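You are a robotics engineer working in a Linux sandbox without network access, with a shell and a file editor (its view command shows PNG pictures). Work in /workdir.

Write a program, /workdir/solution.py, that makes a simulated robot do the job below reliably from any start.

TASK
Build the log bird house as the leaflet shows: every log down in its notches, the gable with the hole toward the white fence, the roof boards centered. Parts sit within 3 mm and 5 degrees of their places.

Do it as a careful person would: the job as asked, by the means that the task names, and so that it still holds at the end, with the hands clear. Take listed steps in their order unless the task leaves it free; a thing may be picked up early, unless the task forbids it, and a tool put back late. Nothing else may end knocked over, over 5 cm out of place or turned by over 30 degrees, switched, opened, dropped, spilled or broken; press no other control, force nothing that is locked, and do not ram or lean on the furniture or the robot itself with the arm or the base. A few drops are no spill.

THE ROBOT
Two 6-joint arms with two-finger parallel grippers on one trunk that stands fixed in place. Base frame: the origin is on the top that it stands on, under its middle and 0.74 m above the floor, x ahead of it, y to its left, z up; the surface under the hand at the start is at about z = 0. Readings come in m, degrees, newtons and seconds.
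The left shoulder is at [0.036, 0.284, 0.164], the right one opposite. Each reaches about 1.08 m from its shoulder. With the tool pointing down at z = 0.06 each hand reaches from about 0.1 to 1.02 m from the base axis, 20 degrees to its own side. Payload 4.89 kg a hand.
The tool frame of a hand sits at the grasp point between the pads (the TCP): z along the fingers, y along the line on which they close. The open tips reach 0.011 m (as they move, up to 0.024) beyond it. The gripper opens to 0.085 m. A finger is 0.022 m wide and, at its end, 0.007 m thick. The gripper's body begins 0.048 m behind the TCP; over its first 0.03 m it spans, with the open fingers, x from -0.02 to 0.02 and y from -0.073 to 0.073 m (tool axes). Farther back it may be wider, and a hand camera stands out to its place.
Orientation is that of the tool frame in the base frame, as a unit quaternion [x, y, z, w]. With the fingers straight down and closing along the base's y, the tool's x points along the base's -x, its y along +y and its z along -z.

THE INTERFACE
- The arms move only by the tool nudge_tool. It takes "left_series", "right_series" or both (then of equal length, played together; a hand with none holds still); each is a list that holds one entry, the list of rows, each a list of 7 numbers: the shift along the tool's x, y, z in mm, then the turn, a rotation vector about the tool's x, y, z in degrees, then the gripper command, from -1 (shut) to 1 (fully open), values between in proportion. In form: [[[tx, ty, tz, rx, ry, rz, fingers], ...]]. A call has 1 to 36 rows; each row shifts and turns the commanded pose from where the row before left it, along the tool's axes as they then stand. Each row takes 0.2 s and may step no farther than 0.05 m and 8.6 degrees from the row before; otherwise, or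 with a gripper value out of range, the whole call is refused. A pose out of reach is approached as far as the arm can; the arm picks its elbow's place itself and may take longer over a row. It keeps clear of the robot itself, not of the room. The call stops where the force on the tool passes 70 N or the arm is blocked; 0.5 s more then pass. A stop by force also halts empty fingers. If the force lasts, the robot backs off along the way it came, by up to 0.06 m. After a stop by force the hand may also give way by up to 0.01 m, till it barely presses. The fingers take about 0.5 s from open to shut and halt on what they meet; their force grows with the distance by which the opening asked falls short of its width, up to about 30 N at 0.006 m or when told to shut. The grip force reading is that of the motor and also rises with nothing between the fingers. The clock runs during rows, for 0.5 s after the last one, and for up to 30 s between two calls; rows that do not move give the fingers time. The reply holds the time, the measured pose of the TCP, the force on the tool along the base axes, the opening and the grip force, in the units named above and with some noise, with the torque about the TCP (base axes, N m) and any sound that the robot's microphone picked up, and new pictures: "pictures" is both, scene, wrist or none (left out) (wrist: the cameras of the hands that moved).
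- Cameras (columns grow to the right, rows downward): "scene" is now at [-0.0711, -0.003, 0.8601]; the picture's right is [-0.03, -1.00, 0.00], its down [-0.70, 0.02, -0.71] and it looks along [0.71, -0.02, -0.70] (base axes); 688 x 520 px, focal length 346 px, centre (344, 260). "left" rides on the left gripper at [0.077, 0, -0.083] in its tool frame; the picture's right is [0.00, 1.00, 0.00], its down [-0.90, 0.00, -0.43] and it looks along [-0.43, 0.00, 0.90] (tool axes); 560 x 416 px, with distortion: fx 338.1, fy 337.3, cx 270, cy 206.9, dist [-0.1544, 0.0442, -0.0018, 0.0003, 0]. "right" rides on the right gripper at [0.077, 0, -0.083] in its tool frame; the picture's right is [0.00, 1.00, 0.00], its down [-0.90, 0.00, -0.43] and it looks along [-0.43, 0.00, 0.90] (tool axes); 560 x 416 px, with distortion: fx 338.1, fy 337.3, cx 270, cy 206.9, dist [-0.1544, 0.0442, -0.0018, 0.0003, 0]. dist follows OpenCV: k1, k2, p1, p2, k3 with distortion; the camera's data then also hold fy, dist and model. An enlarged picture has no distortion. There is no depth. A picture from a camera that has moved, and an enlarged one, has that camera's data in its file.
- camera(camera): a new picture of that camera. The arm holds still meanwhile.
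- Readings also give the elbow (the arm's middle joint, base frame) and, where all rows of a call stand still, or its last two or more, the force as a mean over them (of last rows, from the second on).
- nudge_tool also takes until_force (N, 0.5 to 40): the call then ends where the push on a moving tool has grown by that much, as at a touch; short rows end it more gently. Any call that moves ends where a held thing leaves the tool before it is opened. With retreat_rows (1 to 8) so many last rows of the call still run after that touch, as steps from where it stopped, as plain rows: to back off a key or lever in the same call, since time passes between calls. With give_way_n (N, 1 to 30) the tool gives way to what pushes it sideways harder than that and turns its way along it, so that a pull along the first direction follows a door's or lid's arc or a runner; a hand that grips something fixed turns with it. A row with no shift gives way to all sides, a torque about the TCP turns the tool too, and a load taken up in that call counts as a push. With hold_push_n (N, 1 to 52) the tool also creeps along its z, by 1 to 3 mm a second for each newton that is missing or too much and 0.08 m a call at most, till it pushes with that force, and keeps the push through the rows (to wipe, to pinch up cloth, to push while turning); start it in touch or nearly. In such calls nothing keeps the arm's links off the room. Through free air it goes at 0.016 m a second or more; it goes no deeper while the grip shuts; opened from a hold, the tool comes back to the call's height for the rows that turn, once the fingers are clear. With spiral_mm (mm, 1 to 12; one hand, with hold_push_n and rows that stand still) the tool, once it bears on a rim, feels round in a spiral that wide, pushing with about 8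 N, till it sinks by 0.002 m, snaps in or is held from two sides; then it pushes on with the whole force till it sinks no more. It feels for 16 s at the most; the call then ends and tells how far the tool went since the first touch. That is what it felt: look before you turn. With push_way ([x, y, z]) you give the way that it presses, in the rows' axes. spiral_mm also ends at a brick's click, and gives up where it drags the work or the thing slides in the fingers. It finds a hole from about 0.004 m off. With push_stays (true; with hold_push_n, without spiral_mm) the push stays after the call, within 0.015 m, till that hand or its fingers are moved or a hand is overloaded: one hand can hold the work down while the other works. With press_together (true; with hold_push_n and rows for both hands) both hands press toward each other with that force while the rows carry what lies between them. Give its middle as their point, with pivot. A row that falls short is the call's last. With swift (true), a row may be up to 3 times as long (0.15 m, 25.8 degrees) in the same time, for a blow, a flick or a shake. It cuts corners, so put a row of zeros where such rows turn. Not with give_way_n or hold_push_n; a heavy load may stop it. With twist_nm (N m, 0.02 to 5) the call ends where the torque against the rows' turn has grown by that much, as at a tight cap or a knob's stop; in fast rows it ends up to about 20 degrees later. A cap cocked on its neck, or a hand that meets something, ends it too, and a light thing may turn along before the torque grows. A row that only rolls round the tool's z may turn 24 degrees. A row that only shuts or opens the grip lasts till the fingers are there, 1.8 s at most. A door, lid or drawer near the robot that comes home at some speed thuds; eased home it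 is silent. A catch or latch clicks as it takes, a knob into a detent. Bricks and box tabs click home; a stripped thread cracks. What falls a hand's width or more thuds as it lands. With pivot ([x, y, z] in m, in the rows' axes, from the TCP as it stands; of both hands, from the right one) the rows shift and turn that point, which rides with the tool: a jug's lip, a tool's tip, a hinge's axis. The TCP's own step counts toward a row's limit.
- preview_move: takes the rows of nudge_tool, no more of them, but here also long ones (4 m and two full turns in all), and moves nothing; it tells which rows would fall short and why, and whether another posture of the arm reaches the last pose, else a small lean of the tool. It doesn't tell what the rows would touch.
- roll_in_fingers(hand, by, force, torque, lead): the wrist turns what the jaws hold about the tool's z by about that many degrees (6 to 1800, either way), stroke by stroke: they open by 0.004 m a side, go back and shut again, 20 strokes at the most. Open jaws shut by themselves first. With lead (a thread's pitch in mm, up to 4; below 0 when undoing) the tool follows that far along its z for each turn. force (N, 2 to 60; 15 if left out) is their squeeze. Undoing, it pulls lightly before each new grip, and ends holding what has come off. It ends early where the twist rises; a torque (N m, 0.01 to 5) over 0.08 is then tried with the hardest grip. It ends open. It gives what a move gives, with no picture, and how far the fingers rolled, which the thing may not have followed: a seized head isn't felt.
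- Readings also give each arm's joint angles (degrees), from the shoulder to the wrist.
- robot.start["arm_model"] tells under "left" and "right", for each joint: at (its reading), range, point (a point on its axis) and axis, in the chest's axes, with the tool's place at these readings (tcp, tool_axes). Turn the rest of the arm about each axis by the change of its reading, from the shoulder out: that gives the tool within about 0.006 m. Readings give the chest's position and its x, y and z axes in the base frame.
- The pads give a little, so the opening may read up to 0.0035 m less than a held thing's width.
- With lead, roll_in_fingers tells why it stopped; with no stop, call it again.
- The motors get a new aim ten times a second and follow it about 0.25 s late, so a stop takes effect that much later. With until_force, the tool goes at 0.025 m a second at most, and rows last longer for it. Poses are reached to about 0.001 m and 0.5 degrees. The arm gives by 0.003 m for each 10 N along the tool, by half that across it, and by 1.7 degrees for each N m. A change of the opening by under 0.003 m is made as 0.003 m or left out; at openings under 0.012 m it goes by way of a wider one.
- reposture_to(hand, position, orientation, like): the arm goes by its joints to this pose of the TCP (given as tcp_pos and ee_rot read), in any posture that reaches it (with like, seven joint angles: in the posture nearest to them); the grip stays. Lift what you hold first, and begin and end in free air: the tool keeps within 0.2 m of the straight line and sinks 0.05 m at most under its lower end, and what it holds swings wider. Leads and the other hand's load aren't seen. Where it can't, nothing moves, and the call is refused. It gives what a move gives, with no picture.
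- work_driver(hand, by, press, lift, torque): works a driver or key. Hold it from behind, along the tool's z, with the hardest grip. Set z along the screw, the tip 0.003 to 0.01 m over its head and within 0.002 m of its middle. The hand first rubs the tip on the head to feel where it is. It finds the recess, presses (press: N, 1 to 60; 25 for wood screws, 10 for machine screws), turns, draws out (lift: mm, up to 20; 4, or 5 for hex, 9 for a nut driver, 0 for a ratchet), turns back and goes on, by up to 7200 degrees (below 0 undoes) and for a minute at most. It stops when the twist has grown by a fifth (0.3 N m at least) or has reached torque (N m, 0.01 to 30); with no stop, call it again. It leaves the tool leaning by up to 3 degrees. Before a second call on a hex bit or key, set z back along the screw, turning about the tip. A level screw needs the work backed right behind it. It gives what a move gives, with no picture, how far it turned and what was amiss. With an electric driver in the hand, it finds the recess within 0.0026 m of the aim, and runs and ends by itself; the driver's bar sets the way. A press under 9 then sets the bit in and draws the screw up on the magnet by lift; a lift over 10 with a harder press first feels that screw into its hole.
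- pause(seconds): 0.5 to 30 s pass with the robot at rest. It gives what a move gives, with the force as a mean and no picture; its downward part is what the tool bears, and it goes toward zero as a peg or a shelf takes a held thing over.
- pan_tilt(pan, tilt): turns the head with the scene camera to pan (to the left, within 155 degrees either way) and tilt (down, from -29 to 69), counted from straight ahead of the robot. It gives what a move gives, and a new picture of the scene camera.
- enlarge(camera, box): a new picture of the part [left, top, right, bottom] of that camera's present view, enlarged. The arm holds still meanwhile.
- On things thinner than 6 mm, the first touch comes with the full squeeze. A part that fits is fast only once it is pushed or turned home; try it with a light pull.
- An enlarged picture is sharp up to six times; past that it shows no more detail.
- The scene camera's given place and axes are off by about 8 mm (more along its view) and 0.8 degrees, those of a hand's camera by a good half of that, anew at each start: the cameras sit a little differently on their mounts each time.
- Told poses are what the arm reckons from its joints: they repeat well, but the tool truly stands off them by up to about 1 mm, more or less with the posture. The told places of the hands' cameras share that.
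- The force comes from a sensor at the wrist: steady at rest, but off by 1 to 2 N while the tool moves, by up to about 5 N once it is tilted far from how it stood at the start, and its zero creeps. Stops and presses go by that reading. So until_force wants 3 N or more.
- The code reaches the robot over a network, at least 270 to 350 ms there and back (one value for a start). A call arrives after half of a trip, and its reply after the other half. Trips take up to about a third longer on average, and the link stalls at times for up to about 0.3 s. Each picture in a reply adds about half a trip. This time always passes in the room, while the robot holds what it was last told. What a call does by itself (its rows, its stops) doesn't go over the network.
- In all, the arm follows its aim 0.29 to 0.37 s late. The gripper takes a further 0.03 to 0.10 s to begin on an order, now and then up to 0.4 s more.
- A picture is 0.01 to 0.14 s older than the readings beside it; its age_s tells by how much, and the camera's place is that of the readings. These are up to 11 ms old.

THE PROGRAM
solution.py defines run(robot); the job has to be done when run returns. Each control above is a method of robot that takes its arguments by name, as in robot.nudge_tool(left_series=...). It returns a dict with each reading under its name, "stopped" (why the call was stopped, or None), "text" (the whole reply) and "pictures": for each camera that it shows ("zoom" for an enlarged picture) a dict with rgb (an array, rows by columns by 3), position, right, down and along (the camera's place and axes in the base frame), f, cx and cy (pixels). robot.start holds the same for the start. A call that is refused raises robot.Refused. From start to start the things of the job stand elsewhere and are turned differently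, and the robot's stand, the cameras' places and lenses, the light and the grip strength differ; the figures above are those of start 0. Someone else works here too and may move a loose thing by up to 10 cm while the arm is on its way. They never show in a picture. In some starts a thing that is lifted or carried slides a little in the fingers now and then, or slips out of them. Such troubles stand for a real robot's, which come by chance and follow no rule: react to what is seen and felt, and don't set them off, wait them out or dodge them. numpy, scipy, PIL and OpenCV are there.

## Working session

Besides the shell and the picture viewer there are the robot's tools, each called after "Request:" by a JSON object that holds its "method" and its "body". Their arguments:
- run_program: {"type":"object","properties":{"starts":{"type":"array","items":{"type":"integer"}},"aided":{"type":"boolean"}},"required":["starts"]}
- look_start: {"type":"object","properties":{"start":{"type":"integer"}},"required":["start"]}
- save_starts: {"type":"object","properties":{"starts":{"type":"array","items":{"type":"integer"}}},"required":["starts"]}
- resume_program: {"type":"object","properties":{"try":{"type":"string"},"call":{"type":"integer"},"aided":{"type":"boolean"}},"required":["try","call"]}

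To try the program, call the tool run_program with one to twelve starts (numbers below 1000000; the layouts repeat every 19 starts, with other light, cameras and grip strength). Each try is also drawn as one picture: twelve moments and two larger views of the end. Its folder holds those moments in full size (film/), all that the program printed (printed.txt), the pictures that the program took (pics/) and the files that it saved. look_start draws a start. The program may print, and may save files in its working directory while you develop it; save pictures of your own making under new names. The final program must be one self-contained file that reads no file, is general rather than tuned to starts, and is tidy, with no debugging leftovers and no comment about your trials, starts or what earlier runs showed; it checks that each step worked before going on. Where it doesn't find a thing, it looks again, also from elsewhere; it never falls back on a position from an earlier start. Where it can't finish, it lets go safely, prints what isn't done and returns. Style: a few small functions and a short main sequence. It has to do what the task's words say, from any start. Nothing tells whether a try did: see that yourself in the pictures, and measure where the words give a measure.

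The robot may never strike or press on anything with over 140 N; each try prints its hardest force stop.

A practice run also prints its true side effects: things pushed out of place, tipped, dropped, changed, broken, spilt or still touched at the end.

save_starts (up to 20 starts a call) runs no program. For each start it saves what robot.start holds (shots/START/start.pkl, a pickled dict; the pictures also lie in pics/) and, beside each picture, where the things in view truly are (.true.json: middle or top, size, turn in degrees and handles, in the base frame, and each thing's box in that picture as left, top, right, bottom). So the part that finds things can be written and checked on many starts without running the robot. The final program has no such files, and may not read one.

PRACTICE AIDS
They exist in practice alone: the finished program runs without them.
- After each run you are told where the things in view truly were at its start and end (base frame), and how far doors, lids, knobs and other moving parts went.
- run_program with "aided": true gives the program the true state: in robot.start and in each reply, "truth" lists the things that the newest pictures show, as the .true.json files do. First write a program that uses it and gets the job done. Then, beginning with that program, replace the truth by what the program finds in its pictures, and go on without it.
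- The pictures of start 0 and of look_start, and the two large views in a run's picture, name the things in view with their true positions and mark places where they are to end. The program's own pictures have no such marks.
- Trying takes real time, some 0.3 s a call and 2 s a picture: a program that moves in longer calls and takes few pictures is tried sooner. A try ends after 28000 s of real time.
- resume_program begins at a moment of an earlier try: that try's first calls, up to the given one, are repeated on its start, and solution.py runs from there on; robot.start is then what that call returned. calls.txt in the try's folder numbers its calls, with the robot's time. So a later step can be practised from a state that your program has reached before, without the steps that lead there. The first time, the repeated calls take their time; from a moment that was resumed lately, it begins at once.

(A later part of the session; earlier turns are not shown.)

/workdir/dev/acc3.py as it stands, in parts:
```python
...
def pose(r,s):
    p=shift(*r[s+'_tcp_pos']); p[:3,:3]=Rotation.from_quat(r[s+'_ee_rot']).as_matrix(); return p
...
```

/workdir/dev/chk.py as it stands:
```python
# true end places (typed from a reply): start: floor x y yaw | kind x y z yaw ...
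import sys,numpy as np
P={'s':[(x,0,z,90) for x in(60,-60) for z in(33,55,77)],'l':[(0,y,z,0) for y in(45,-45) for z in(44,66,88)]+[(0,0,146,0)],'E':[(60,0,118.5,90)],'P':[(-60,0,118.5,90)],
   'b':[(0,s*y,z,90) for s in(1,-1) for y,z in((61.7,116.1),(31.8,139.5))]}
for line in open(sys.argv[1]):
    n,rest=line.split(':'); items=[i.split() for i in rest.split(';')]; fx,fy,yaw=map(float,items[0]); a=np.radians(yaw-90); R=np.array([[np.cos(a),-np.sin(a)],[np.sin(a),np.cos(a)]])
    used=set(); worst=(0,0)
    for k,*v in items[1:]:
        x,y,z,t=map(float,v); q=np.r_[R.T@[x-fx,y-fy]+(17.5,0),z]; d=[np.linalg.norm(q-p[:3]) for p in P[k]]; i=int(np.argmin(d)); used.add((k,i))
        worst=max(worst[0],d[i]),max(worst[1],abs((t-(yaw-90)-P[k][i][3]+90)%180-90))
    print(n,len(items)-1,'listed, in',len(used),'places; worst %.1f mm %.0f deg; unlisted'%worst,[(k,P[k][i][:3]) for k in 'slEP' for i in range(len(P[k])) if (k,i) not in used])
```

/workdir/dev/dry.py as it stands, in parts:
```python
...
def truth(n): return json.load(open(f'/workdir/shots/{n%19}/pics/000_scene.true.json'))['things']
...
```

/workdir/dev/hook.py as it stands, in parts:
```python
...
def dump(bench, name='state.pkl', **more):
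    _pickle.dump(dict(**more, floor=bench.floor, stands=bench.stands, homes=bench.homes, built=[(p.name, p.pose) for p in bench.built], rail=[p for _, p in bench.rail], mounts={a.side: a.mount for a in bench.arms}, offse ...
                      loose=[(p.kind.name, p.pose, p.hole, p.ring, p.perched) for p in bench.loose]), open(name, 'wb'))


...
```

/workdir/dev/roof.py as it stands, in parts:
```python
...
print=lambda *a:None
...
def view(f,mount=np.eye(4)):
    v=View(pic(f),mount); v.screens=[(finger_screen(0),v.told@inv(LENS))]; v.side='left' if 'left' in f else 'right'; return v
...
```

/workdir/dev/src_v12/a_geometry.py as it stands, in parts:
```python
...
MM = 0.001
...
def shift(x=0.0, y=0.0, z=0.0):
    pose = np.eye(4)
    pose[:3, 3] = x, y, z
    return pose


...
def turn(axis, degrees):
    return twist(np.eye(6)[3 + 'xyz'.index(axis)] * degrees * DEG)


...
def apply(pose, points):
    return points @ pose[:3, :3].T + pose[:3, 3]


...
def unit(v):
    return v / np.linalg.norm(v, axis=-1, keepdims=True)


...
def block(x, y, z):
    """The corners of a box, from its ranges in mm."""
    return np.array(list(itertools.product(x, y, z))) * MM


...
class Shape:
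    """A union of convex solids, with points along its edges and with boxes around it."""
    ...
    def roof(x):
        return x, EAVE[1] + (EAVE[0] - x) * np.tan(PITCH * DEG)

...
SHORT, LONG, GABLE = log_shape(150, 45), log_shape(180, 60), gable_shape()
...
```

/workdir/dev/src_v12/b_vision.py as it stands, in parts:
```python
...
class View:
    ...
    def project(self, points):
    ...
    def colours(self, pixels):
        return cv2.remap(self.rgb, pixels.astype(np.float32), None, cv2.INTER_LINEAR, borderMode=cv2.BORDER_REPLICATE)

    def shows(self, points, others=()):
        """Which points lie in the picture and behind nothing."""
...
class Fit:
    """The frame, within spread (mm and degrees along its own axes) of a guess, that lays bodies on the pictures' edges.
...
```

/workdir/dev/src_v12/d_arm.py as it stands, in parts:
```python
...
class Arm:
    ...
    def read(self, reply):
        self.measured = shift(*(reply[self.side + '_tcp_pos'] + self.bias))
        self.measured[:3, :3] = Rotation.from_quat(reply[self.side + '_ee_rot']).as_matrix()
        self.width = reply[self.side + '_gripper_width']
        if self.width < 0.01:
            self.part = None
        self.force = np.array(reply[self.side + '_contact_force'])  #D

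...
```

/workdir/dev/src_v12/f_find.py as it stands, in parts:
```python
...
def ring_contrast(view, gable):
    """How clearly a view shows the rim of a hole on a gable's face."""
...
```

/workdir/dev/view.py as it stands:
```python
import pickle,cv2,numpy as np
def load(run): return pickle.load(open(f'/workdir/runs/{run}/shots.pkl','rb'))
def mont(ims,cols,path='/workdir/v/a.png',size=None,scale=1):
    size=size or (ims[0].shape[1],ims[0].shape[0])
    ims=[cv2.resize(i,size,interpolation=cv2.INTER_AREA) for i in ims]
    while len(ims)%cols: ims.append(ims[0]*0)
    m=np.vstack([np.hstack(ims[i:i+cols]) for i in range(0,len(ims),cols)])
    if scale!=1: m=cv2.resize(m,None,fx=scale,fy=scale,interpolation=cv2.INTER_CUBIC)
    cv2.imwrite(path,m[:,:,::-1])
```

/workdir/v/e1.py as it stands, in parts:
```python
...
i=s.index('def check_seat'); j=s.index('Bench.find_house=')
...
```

View /workdir/v/a.png

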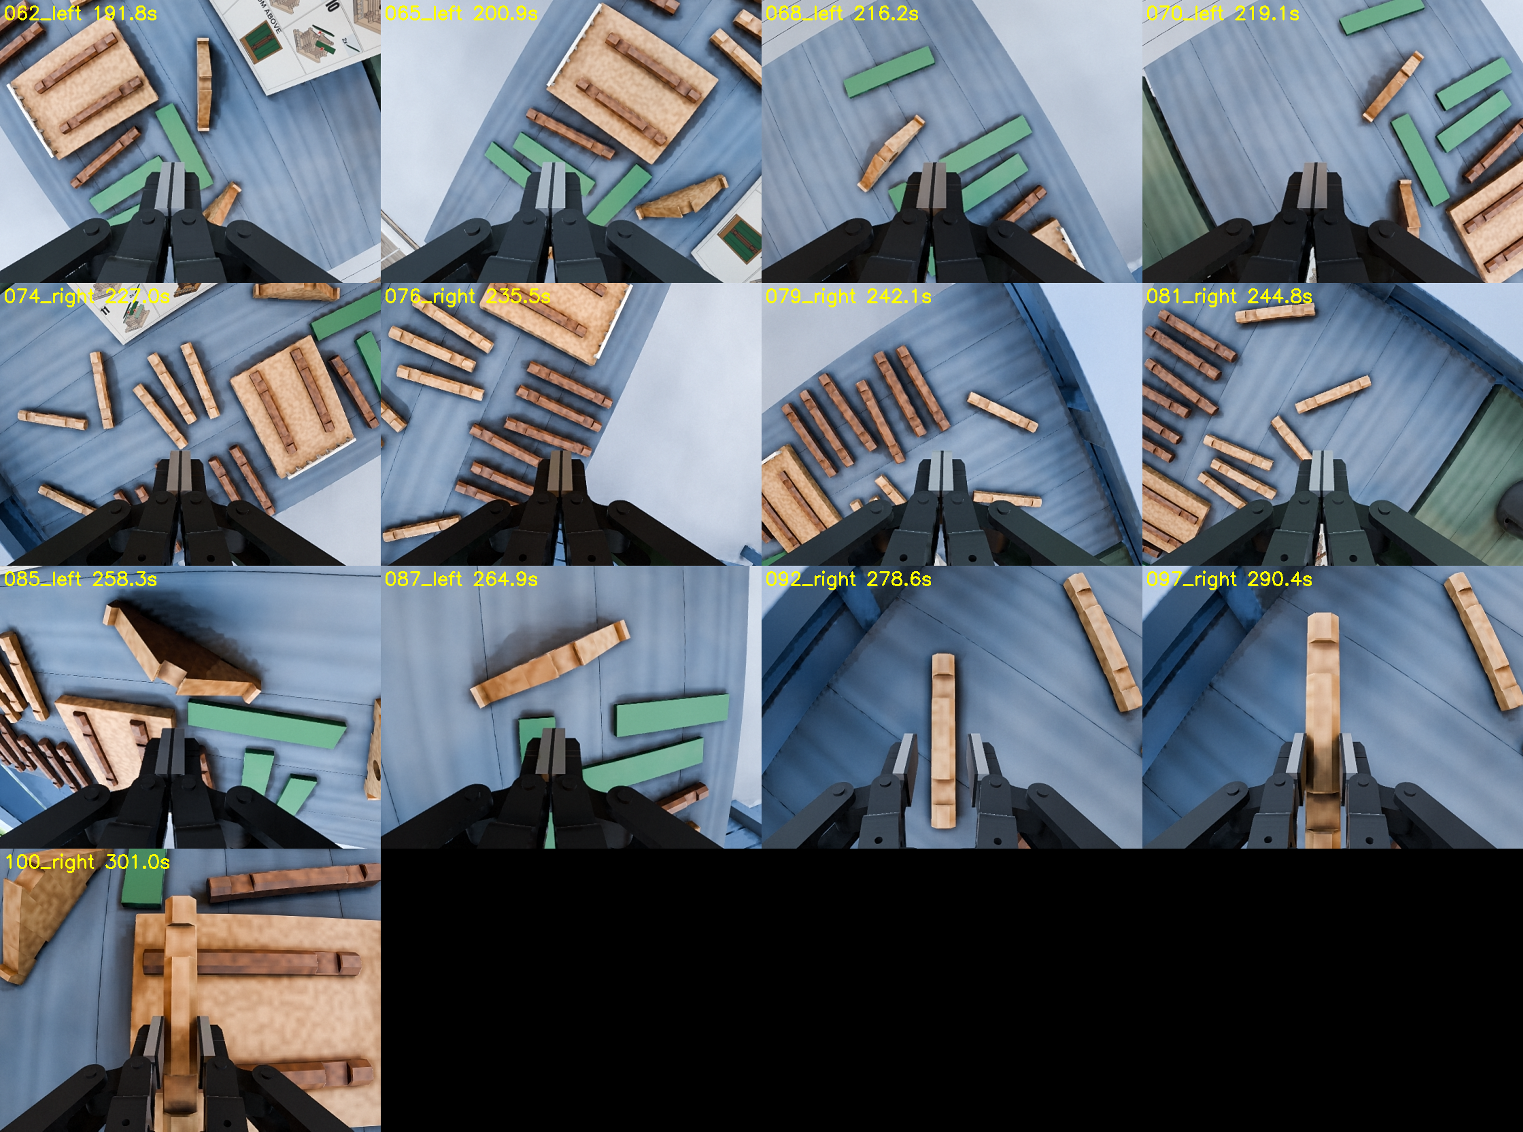

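```bash
cd /workdir && cat > dev/t_ring.py <<'E'
# ring contrast against viewing angle, for every survey picture that shows a gable's face
exec(open('/workdir/dev/roof.py').read().split('for run in sys.argv')[0])
import pickle
out=[]
for run in sys.argv[2:]:
    n=int(run.split('start')[1]); fs=sorted(glob.glob(f'/workdir/runs/{run}/pics/*_[lr]*.png'),key=lambda f:int(f.split('/')[-1].split('_')[0]))
    G=[(t['name'],shift(*t['centre'][:2])@turn('z',t['yaw']-90)) for t in truth(n) if 'gable' in t['name']]
    for f in fs[20:34]:
        v=view(f)
        for name,g in G:
            mid=apply(g,np.array([0,0,0.03])); d=np.linalg.norm(v.pose[:3,3]-mid); c=abs(unit(v.pose[:3,3]-mid)@g[:3,1])
            if d<0.42 and unit(mid-v.pose[:3,3])@v.pose[:3,2]>0.95:
                fit=Fit([v],[(GABLE,shift())],g,(10,10,4,1.5,1,3))
                if fit.match>0.5: out.append((run,f,name,d,c,fit.match,ring_contrast(v,fit.pose),fit.pose))
pickle.dump(out,open(sys.argv[1],'wb'))
E
python3 -c "
import json;print([t for t in json.load(open('shots/17/pics/000_scene.true.json'))['things'] if 'gable' in t['name']])"
export OMP_NUM_THREADS=1; ls runs | grep -E '^02[13679]_' | awk 'NR%2' | xargs python3 dev/t_ring.py v/ring1.pkl > v/s1.txt 2>&1 &
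cd /workdir; export OMP_NUM_THREADS=1; ls runs | grep -E '^02[13679]_' | awk 'NR%2==0' | xargs python3 dev/t_ring.py v/ring2.pkl > v/s2.txt 2>&1; wait; cat v/s1.txt v/s2.txt
python3 - <<'E'
import pickle,numpy as np
R=pickle.load(open('/workdir/v/ring1.pkl','rb'))+pickle.load(open('/workdir/v/ring2.pkl','rb')); print(len(R))
for name in ('entrance gable','plain gable'):
    for lo,hi in((0,.15),(.15,.3),(.3,.4),(.4,.5),(.5,.6),(.6,.7),(.7,1)):
        X=sorted((round(float(r[6]),2),r[0][9:]) for r in R if r[2]==name and lo<=r[4]<hi and r[3]<0.33)
        print(name,lo,hi,len(X),X[:3],'...',X[-3:])
E
```

```text
[{'name': 'entrance gable', 'centre': [0.747, 0.374, 0.03], 'size': [0.168, 0.02, 0.061], 'yaw': -160.0, 'tilt': 0, 'foot_top_z': [0.0, 0.061], 'box': [233, 229, 248, 267]}, {'name': 'plain gable', 'centre': [0.632, 0.139, 0.03], 'size': [0.168, 0.02, 0.061], 'yaw': 61.0, 'tilt': 0, 'foot_top_z': [0.0, 0.061], 'box': [283, 259, 330, 284]}]
0
entrance gable 0 0.15 0 [] ... []
entrance gable 0.15 0.3 0 [] ... []
entrance gable 0.3 0.4 0 [] ... []
entrance gable 0.4 0.5 0 [] ... []
entrance gable 0.5 0.6 0 [] ... []
entrance gable 0.6 0.7 0 [] ... []
entrance gable 0.7 1 0 [] ... []
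plain gable 0 0.15 0 [] ... []
plain gable 0.15 0.3 0 [] ... []
plain gable 0.3 0.4 0 [] ... []
plain gable 0.4 0.5 0 [] ... []
plain gable 0.5 0.6 0 [] ... []
plain gable 0.6 0.7 0 [] ... []
plain gable 0.7 1 0 [] ... []
```

```bash
cd /workdir && sed -i "s/turn('z',t\['yaw'\]-90))/turn('z',t['yaw']))/" dev/t_ring.py
export OMP_NUM_THREADS=1; ls runs | grep -E '^02[13679]_' | awk 'NR%2' | xargs python3 dev/t_ring.py v/ring1.pkl > v/s1.txt 2>&1 &
cd /workdir; export OMP_NUM_THREADS=1; ls runs | grep -E '^02[13679]_' | awk 'NR%2==0' | xargs python3 dev/t_ring.py v/ring2.pkl > v/s2.txt 2>&1; wait; cat v/s1.txt v/s2.txt
cat > dev/t_ring2.py <<'E'
import pickle,numpy as np
R=pickle.load(open('/workdir/v/ring1.pkl','rb'))+pickle.load(open('/workdir/v/ring2.pkl','rb')); print(len(R))
for name in ('entrance gable','plain gable'):
    for lo,hi in((0,.15),(.15,.3),(.3,.4),(.4,.5),(.5,.6),(.6,.7),(.7,1)):
        X=sorted((round(float(r[6]),2),r[0][9:]) for r in R if r[2]==name and lo<=r[4]<hi and r[3]<0.33)
        print(name,lo,hi,len(X),X[:4],'...',X[-4:])
E
python3 dev/t_ring2.py
```

```text
166
entrance gable 0 0.15 1 [(0.12, '5717')] ... [(0.12, '5717')]
entrance gable 0.15 0.3 3 [(0.19, '207'), (0.27, '1005'), (0.6, '3817')] ... [(0.19, '207'), (0.27, '1005'), (0.6, '3817')]
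entrance gable 0.3 0.4 5 [(0.58, '5721'), (0.6, '5702'), (0.72, '990'), (0.76, '192')] ... [(0.6, '5702'), (0.72, '990'), (0.76, '192'), (0.82, '3802')]
entrance gable 0.4 0.5 1 [(0.51, '198')] ... [(0.51, '198')]
entrance gable 0.5 0.6 18 [(0.35, '5701'), (0.44, '5708'), (0.47, '204'), (0.49, '3807')] ... [(0.77, '997'), (0.78, '5713'), (0.85, '3813'), (0.86, '3809')]
entrance gable 0.6 0.7 7 [(0.35, '5710'), (0.36, '998'), (0.45, '5719'), (0.46, '190')] ... [(0.46, '190'), (0.48, '3800'), (0.49, '988'), (0.53, '5700')]
entrance gable 0.7 1 36 [(0.48, '5722'), (0.53, '3811'), (0.55, '5703'), (0.62, '3803')] ... [(1.63, '5705'), (1.78, '5723'), (1.83, '5704'), (1.91, '3804')]
plain gable 0 0.15 3 [(0.08, '3813'), (0.25, '204'), (0.27, '5714')] ... [(0.08, '3813'), (0.25, '204'), (0.27, '5714')]
plain gable 0.15 0.3 3 [(0.08, '5713'), (0.09, '1001'), (0.1, '3813')] ... [(0.08, '5713'), (0.09, '1001'), (0.1, '3813')]
plain gable 0.3 0.4 0 [] ... []
plain gable 0.4 0.5 2 [(0.13, '5705'), (0.13, '993')] ... [(0.13, '5705'), (0.13, '993')]
plain gable 0.5 0.6 25 [(0.08, '207'), (0.09, '208'), (0.1, '5707'), (0.11, '204')] ... [(0.16, '3802'), (0.17, '5709'), (0.18, '988'), (0.19, '997')]
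plain gable 0.6 0.7 9 [(0.14, '205'), (0.14, '3811'), (0.14, '5708'), (0.14, '5712')] ... [(0.16, '1000'), (0.16, '202'), (0.16, '5711'), (0.17, '201')]
plain gable 0.7 1 23 [(0.09, '3804'), (0.11, '5704'), (0.11, '993'), (0.12, '5706')] ... [(0.19, '5722'), (0.2, '191'), (0.22, '3803'), (0.26, '3803')]
```

```bash
cd /workdir && cat > dev/lp.py <<'E'
import glob,json,sys,numpy as np
run=sys.argv[1]; a,b=map(int,sys.argv[2:4])
fs=sorted(glob.glob(f'/workdir/runs/{run}/pics/*_[lr]*.json'),key=lambda f:int(f.split('/')[-1].split('_')[0]))
for f in fs:
    k=int(f.split('/')[-1].split('_')[0]); d=json.load(open(f))
    if a<=k<=b: print(f.split('/')[-1].split('_')[0]+f.split('_')[-1][0],'%d,%d,%d'%tuple(np.round(np.array(d['position'])*100)),end=' | ')
E
python3 dev/lp.py 029_start5718 60 620
```

```text
063l 68,13,45 | 066l 83,6,44 | 069l 82,32,43 | 071l 56,32,44 | 075r 68,-14,45 | 077r 82,-17,44 | 080r 88,-42,45 | 082r 62,-42,45 | 086l 59,5,45 | 088l 80,27,45 | 091l 87,19,44 | 093l 80,40,42 | 095l 44,40,44 | 099r 60,-5,45 | 101r 80,-27,45 | 103r 86,-24,44 | 106r 75,-55,45 | 108r 50,-50,45 | 112l 85,11,35 | 114l 77,1,34 | 118r 92,-7,34 | 122l 62,38,36 | 125l 72,22,35 | 127l 57,11,34 | 129l 73,7,35 | 132l 88,21,41 | 134l 81,9,34 | 136l 84,4,34 | 139l 83,33,41 | 141l 72,36,31 | 143l 85,31,34 | 145l 69,38,35 | 147l 55,38,35 | 150l 64,31,34 | 154r 71,-3,34 | 156r 57,-11,34 | 158r 72,-26,34 | 160r 71,-33,36 | 164l 64,17,16 | 166l 61,20,21 | 185l 36,31,53 | 188r 36,-31,53 | 191l 59,-1,19 | 197l 59,-2,18 | 199l 83,-4,17 | 201l 83,-4,16 | 206l 83,-4,17 | 209l 68,-2,21 | 211l 92,15,36 | 213l 77,6,36 | 216r 91,-13,33 | 219l 72,10,34 | 223r 58,2,34 | 225r 72,-13,34 | 228l 58,40,36 | 232r 62,-28,18 | 237r 62,-28,18 | 244l 70,8,34 | 247l 50,3,34 | 250r 65,-11,34 | 253l 62,-1,21 | 259l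 62,-1,21 | 261l 94,5,19 | 263l 94,5,18 | 268l 94,5,19 | 270l 81,18,18 | 276l 81,18,18 | 278l 80,8,17 | 280l 81,8,16 | 285l 80,8,17 | 288r 90,-10,20 | 294r 90,-10,20 | 296r 88,-1,20 | 298r 88,-1,19 | 303r 88,-1,20 | 306l 77,-13,19 | 312l 77,-14,19 | 315l 83,-3,19 | 317l 83,-3,18 | 322l 83,-3,19 | 325r 62,-33,18 | 328l 92,15,36 | 331l 77,7,36 | 334r 91,-13,33 | 336r 73,-21,34 | 338r 59,-29,34 | 340r 74,-40,35 | 342r 62,-33,17 | 346l 92,15,36 | 348l 77,7,36 | 351r 91,-13,33 | 353r 73,-21,34 | 355r 58,-29,34 | 357r 74,-39,35 | 359r 62,-33,17 | 365r 62,-33,17 | 371r 70,-7,34 | 373r 51,-19,34 | 375r 65,-27,34 | 378l 62,-16,21 | 384l 62,-15,21 | 386l 94,5,21 | 388l 94,5,20 | 393l 94,5,21 | 411l 36,31,53 | 414r 36,-31,53 | 417r 83,-42,19 | 422r 83,-42,19 | 424r 93,-1,21 | 427r 93,0,20 | 432r 93,-1,21 | 434r 79,-26,14 | 439r 79,-26,14 | 441r 75,8,16 | 443r 75,8,14 | 448r 75,8,15 | 450r 62,-42,19 | 454l 91,21,33 | 456l 77,6,36 | 459r 92,-7,36 | 461r 77,-35,34 | 463r 58,-46,34 | 465r 72,-54,34 | 467r 65,-21,19 | 472r 66,-21,19 | 474r 82,10,22 | 476r 82,10,20 | 481r 82,10,22 | 484r 61,-42,17 | 487l 91,21,33 | 489l 77,7,36 | 492r 92,-7,36 | 494r 77,-34,34 | 496r 58,-46,34 | 498r 72,-54,34 | 500r 61,-42,17 | 505r 61,-42,17 | 512r 65,-13,34 | 514r 50,-21,34 | 516r 65,-36,34 | 535l 36,31,53 | 538r 36,-31,53 | 541l 63,-22,20 | 546l 63,-22,21 | 548l 94,6,23 | 550l 94,6,22 | 555l 94,6,23 | 573l 36,31,53 | 576r 36,-31,52 | 579r 81,-21,16 | 584r 81,-21,16 | 586r 77,-1,21 | 588r 77,-1,19 | 593r 78,-1,20 | 595r 81,-34,15 | 601r 81,-34,15 | 607r 65,-17,34 | 609r 51,-25,34 | 611r 66,-36,35 | 614l 62,-32,20 | 619l 62,-32,20 | 
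```

```bash
cd /workdir && python3 - <<'E'
import sys,glob; sys.path.insert(0,'/workdir/dev')
from view import *
run='029_start5718'; ims=[]
for k in (37,42,75,77,80,82,166,209,232,325,342,359,450,484,500,595):
    f=glob.glob(f'runs/{run}/pics/{k:03d}_[lr]*.png')
    if not f: continue
    im=cv2.imread(f[0])[:,:,::-1].copy(); cv2.putText(im,f[0].split('/')[-1][:-4],(5,28),0,0.9,(255,0,0),2); ims.append(im)
mont(ims,4,scale=0.68)
E
```

```text
(no output)
```

View /workdir/v/a.png

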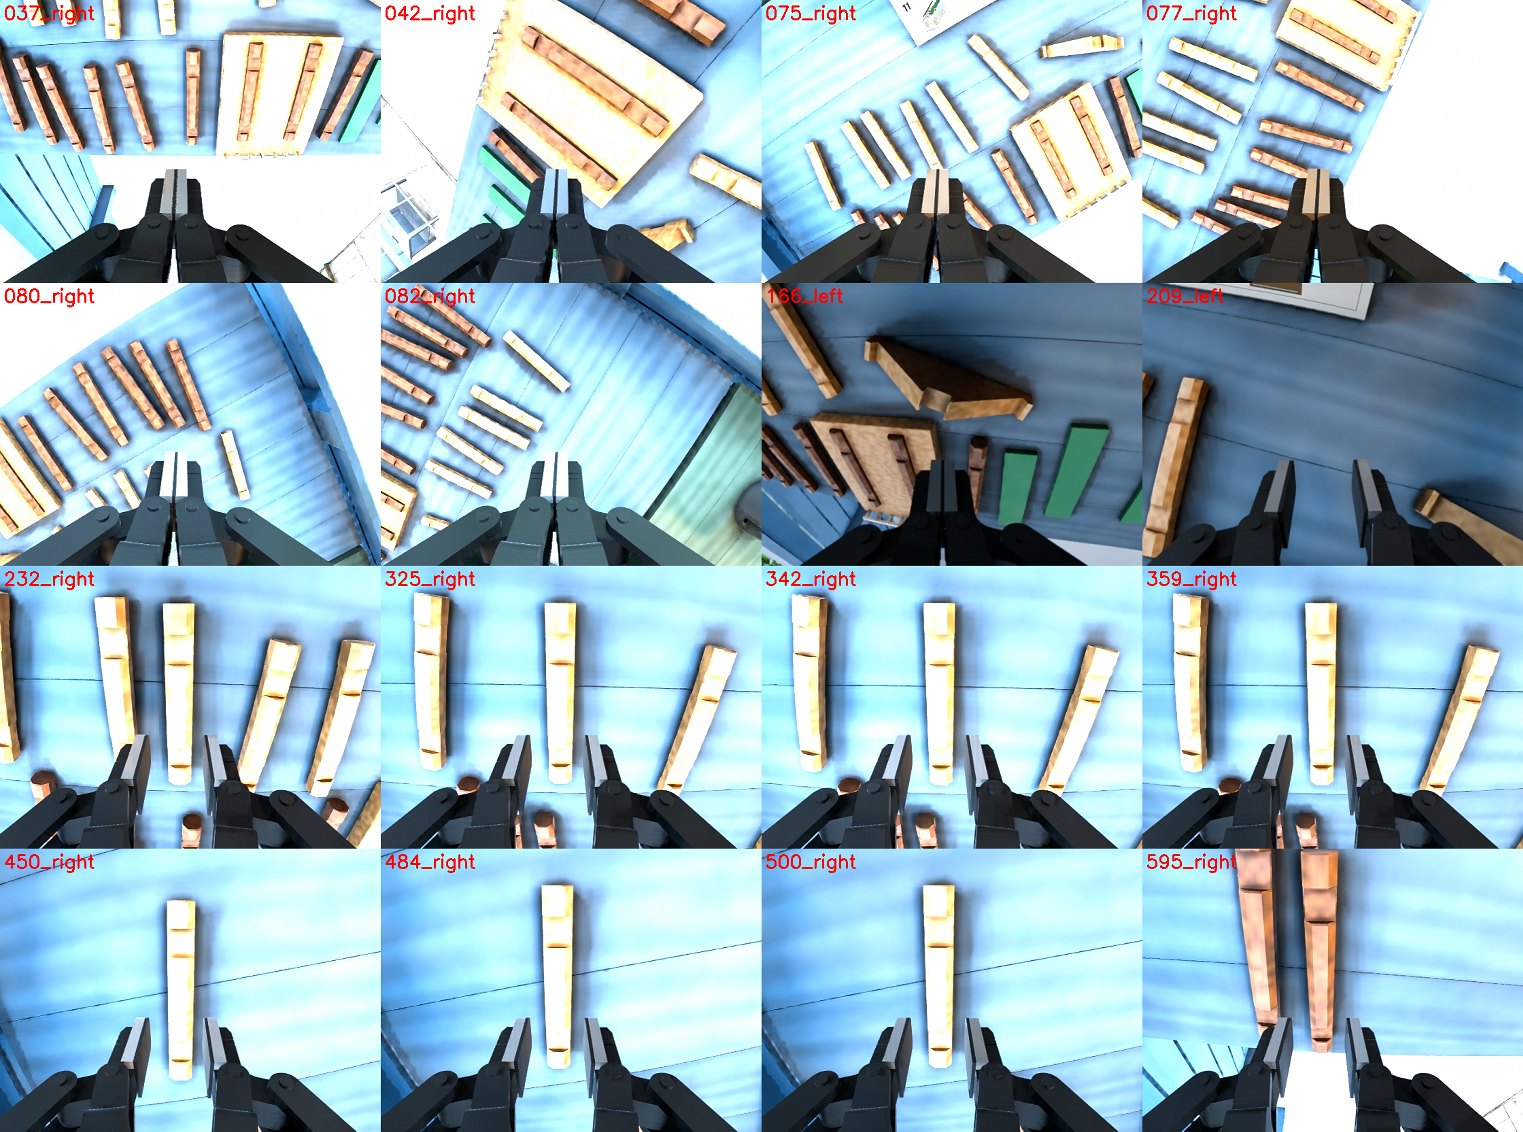

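```bash
cd /workdir
cat > dev/t_edge.py <<'E'
exec(open('/workdir/dev/roof.py').read().split('for run in sys.argv')[0])
EDGE=[(Shape([block((-3000,0),(-450,450),(-1,0))],10*MM),shift())]
for run in sys.argv[1:]:
    fs=sorted(glob.glob(f'/workdir/runs/{run}/pics/*_[lr]*.png'),key=lambda f:int(f.split('/')[-1].split('_')[0]))
    V=[view(f) for f in fs[18:32]]; V=[v for v in V if v.pose[2,3]>0.4 and v.pose[0,3]>0.75]
    xs=np.arange(0.95,1.25,0.002); out=[]
    for y in (-0.35,0.35):
        P=np.stack(np.meshgrid(xs,np.arange(y-0.1,y+0.1,0.005),[0],indexing='ij'),-1)[:,:,0]; D=[]
        for v in V:
            c=np.log(v.colours(v.project(P))+8); d=np.linalg.norm(c[2:]-c[:-2],axis=-1); s=v.shows(P)[1:-1]; D.append(np.where(s,d,np.nan))
        D=np.concatenate(D,1); m=np.nanmedian(D,1); out.append(xs[1+np.nanargmax(m)])
    ex=[]
    for side in 'lr':
        ims_=[np.array(Image.open(f).convert('RGB'))[:250] for f in fs[3:32] if f.split('_')[-1][0]==side]; ex+=[np.median(ims_),100*np.mean([(i.min(-1)>247).mean() for i in ims_])]
    builtins.print(run,int(run.split('start')[1])%19,'edge',(np.array(out)*1000).round(),'bright/burnt',np.array(ex),flush=True)
E
export OMP_NUM_THREADS=1; ls runs | grep -E '^02[13679]_' | awk 'NR%2' | xargs python3 -W ignore dev/t_edge.py > v/s1.txt 2>&1 &
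cd /workdir; export OMP_NUM_THREADS=1; ls runs | grep -E '^02[13679]_' | awk 'NR%2==0' | xargs python3 -W ignore dev/t_edge.py > v/s2.txt 2>&1; wait; cat v/s1.txt v/s2.txt | sort -k2 -n
```

```text
021_start190 0 edge [1042. 1040.] bright/burnt [86.  0. 94.  0.]
023_start988 0 edge [1042. 1030.] bright/burnt [140.   0. 122.   0.]
026_start3800 0 edge [1046. 1042.] bright/burnt [115.    0.1 103.    0. ]
027_start5700 0 edge [1044. 1038.] bright/burnt [ 64.   0. 103.   0.]
029_start5719 0 edge [1036. 1030.] bright/burnt [122.    0.  139.    0.1]
021_start191 1 edge [1040. 1042.] bright/burnt [117.   0. 135.   0.]
026_start3801 1 edge [1040. 1042.] bright/burnt [135.   0. 130.   0.]
027_start5701 1 edge [1032. 1038.] bright/burnt [101.   0. 107.   0.]
029_start5720 1 edge [1046. 1038.] bright/burnt [120.   0. 122.   0.]
021_start192 2 edge [1048. 1038.] bright/burnt [119.   0. 134.   0.]
023_start990 2 edge [1044. 1034.] bright/burnt [127.    0.1 106.    0. ]
026_start3802 2 edge [1032. 1034.] bright/burnt [127.    0.2 111.    0. ]
027_start5702 2 edge [1048. 1044.] bright/burnt [102.   0. 100.   0.]
029_start5721 2 edge [1036. 1038.] bright/burnt [110.   0. 107.   0.]
021_start193 3 edge [1032. 1046.] bright/burnt [121.   0. 124.   0.]
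026_start3803 3 edge [1030. 1038.] bright/burnt [122.   0. 119.   0.]
027_start5703 3 edge [1034. 1038.] bright/burnt [141.   0. 143.   0.]
029_start5722 3 edge [1044. 1044.] bright/burnt [144.    0.  163.    0.1]
021_start194 4 edge [1042. 1044.] bright/burnt [154.   0. 141.   0.]
026_start3804 4 edge [1046. 1036.] bright/burnt [108.   0. 110.   0.]
027_start5704 4 edge [1040. 1032.] bright/burnt [106.   0. 111.   0.]
029_start5723 4 edge [1038. 1032.] bright/burnt [ 95.   0. 102.   0.]
023_start993 5 edge [1034. 1044.] bright/burnt [135.    0.1 116.    0. ]
026_start3805 5 edge [1042. 1040.] bright/burnt [107.   0.  96.   0.]
027_start5705 5 edge [1036. 1040.] bright/burnt [111.   0. 126.   0.]
023_start994 6 edge [1046. 1040.] bright/burnt [130.   0. 121.   0.]
027_start5706 6 edge [1032. 1038.] bright/burnt [97.  0. 94.  0.]
023_start995 7 edge [1042. 1032.] bright/burnt [116.   0. 115.   0.]
026_start3807 7 edge [1044. 1038.] bright/burnt [121.   0. 111.   0.]
027_start5707 7 edge [1036. 1042.] bright/burnt [145.    0.1 134.    0. ]
021_start198 8 edge [1048. 1046.] bright/burnt [126.   0. 124.   0.]
027_start5708 8 edge [1042. 1036.] bright/burnt [115.   0. 122.   0.]
023_start997 9 edge [1040. 1040.] bright/burnt [106.   0. 121.   0.]
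026_start3809 9 edge [1038. 1046.] bright/burnt [ 99.   0. 104.   0.]
027_start5709 9 edge [1044. 1040.] bright/burnt [114.   0.  96.   0.]
023_start998 10 edge [1042. 1044.] bright/burnt [139.    0.1 138.    0. ]
027_start5710 10 edge [1042. 1042.] bright/burnt [122.   0. 128.   0.]
021_start201 11 edge [1046. 1036.] bright/burnt [123.   0. 117.   0.]
026_start3811 11 edge [1040. 1034.] bright/burnt [121.    0.  156.    0.2]
027_start5711 11 edge [1044. 1050.] bright/burnt [122.   0. 141.   0.]
021_start202 12 edge [1040. 1042.] bright/burnt [118.   0.  94.   0.]
023_start1000 12 edge [1048. 1040.] bright/burnt [115.   0. 119.   0.]
029_start5712 12 edge [1038. 1044.] bright/burnt [116.   0. 111.   0.]
023_start1001 13 edge [1036. 1036.] bright/burnt [105.   0. 104.   0.]
026_start3813 13 edge [1034. 1040.] bright/burnt [144.    0.1 128.    0. ]
029_start5713 13 edge [1044. 1028.] bright/burnt [116.   0. 127.   0.]
021_start204 14 edge [1036. 1038.] bright/burnt [119.   0. 117.   0.]
029_start5714 14 edge [ 970. 1032.] bright/burnt [129.    0.  152.    0.4]
021_start205 15 edge [1044. 1036.] bright/burnt [113.   0. 129.   0.]
026_start3815 15 edge [1040. 1036.] bright/burnt [ 74.   0. 100.   0.]
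029_start5715 15 edge [1030. 1042.] bright/burnt [ 96.   0. 114.   0.]
023_start1004 16 edge [1040. 1046.] bright/burnt [114.   0. 120.   0.]
029_start5716 16 edge [1036. 1040.] bright/burnt [125.   0. 112.   0.]
021_start207 17 edge [1036. 1034.] bright/burnt [124.   0. 101.   0.]
023_start1005 17 edge [1046. 1044.] bright/burnt [118.   0. 124.   0.]
026_start3817 17 edge [1044. 1038.] bright/burnt [126.   0. 118.   0.]
029_start5717 17 edge [1032. 1040.] bright/burnt [153.    0.4 136.    0.1]
021_start208 18 edge [1046. 1028.] bright/burnt [105.   0. 120.   0.]
023_start1006 18 edge [1052. 1036.] bright/burnt [139.   0. 144.   0.]
029_start5718 18 edge [1040. 1038.] bright/burnt [115.    0.  240.   25.1]
```

```bash
cd /workdir && python3 - <<'E'
import glob,re,numpy as np
for f in sorted(glob.glob('runs/0[12][0-9]_*/out.txt')):
    if int(f[5:8])<15: continue
    L=open(f).read().splitlines()
    for i,l in enumerate(L):
        if l.startswith('Looking again') and ('slipped' in l or 'left the tool' in l):
            t=[k for k in range(i) if L[k].startswith('  take')][-1]; put=any(L[k].startswith(('  put','  set down','  hand over')) for k in range(t,i))
            if put: continue
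            m=re.match(r'  take (\w+) (.*?) \[(.*?)\] (\S+) lean (\S+)',L[t]); p=np.array(m[3].split(),float)
            new=[]
            for k in range(i,min(i+40,len(L))):
                if L[k].startswith('loose'): new+=re.findall(r'(\w) \[([^\]]*)\] [0-9.]+p?\*',L[k])
                if L[k].startswith('  take'): break
            new=[np.array(x.split(),float) for c,x in new if c==m[2][0]]
            if new:
                q=min(new,key=lambda q:np.linalg.norm(q[:2]-p[:2])); a=np.radians(p[2]); d=q[:2]-p[:2]
                print(f[5:-8],m[2],m[4],m[5],'along %.0f across %.0f turn %.0f'%(d@[np.cos(a),np.sin(a)],d@[-np.sin(a),np.cos(a)],(q[2]-p[2]+90)%180-90),'slipped' in l)
            else: print(f[5:-8],m[2],m[4],'?')
E
```

```text
017_start11 long log +0/+0 ?
018_start22 long log +0/+0 ?
018_start22 long log +0/+16 ?
018_start33 long log +0/+0 ?
018_start33 long log +20/+16 ?
018_start33 roof board -30/-16 ?
018_start37 gable +0/+8 ?
018_start37 roof board +60/+35 ?
019_start29 roof board -30/-16 0 along -8 across -0 turn 4 True
019_start35 short log +10/+8 0 along 2 across -1 turn -5 True
020_start39 short log +0/+0 0 along -0 across 22 turn 3 True
020_start39 gable +0/+8 0 along -0 across -2 turn 1 True
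020_start39 gable +0/+8 0 along 2 across -6 turn -5 True
020_start39 gable +0/+8 0 along 3 across -3 turn 3 True
020_start39 roof board -30/-35 0 along -1 across -4 turn -0 True
020_start40 gable +12/+35 0 along -1 across -3 turn -1 True
020_start42 short log +0/+0 0 along -1 across 2 turn 3 True
020_start43 gable +0/+16 0 along -1 across -4 turn 2 True
020_start43 roof board -10/+16 ?
020_start47 roof board -20/+0 0 along 2 across 0 turn -0 True
020_start48 long log +0/+0 0 along -3 across 0 turn 0 True
020_start48 long log +0/+0 0 along -3 across 0 turn 0 False
020_start49 long log +0/+0 0 along 0 across -1 turn -2 True
021_start190 roof board +0/+35 ?
021_start201 long log +0/+0 0 along -1 across -20 turn -2 True
021_start204 long log +10/+0 -14 along 1 across 7 turn 1 True
023_start1000 long log +30/+55 0 along -1 across -0 turn 1 True
023_start1004 gable +0/+0 0 along 8 across 6 turn -2 True
023_start990 short log +0/+35 0 along 1 across 17 turn 1 True
023_start990 roof board -20/-25 ?
023_start993 gable -12/+0 0 along 0 across -0 turn 0 True
023_start994 roof board -30/-25 0 along -8 across -1 turn -0 True
023_start998 roof board +0/+25 0 along -3 across -4 turn 7 True
026_start3802 long log -20/+0 0 along -3 across 15 turn -1 True
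026_start3805 short log +20/+25 0 along -0 across 0 turn -1 True
026_start3807 roof board -30/-8 0 along -4 across 3 turn 1 True
026_start3817 long log +0/+0 0 along 2 across -4 turn 2 True
026_start3817 long log +0/+0 0 along 1 across 10 turn -11 True
```

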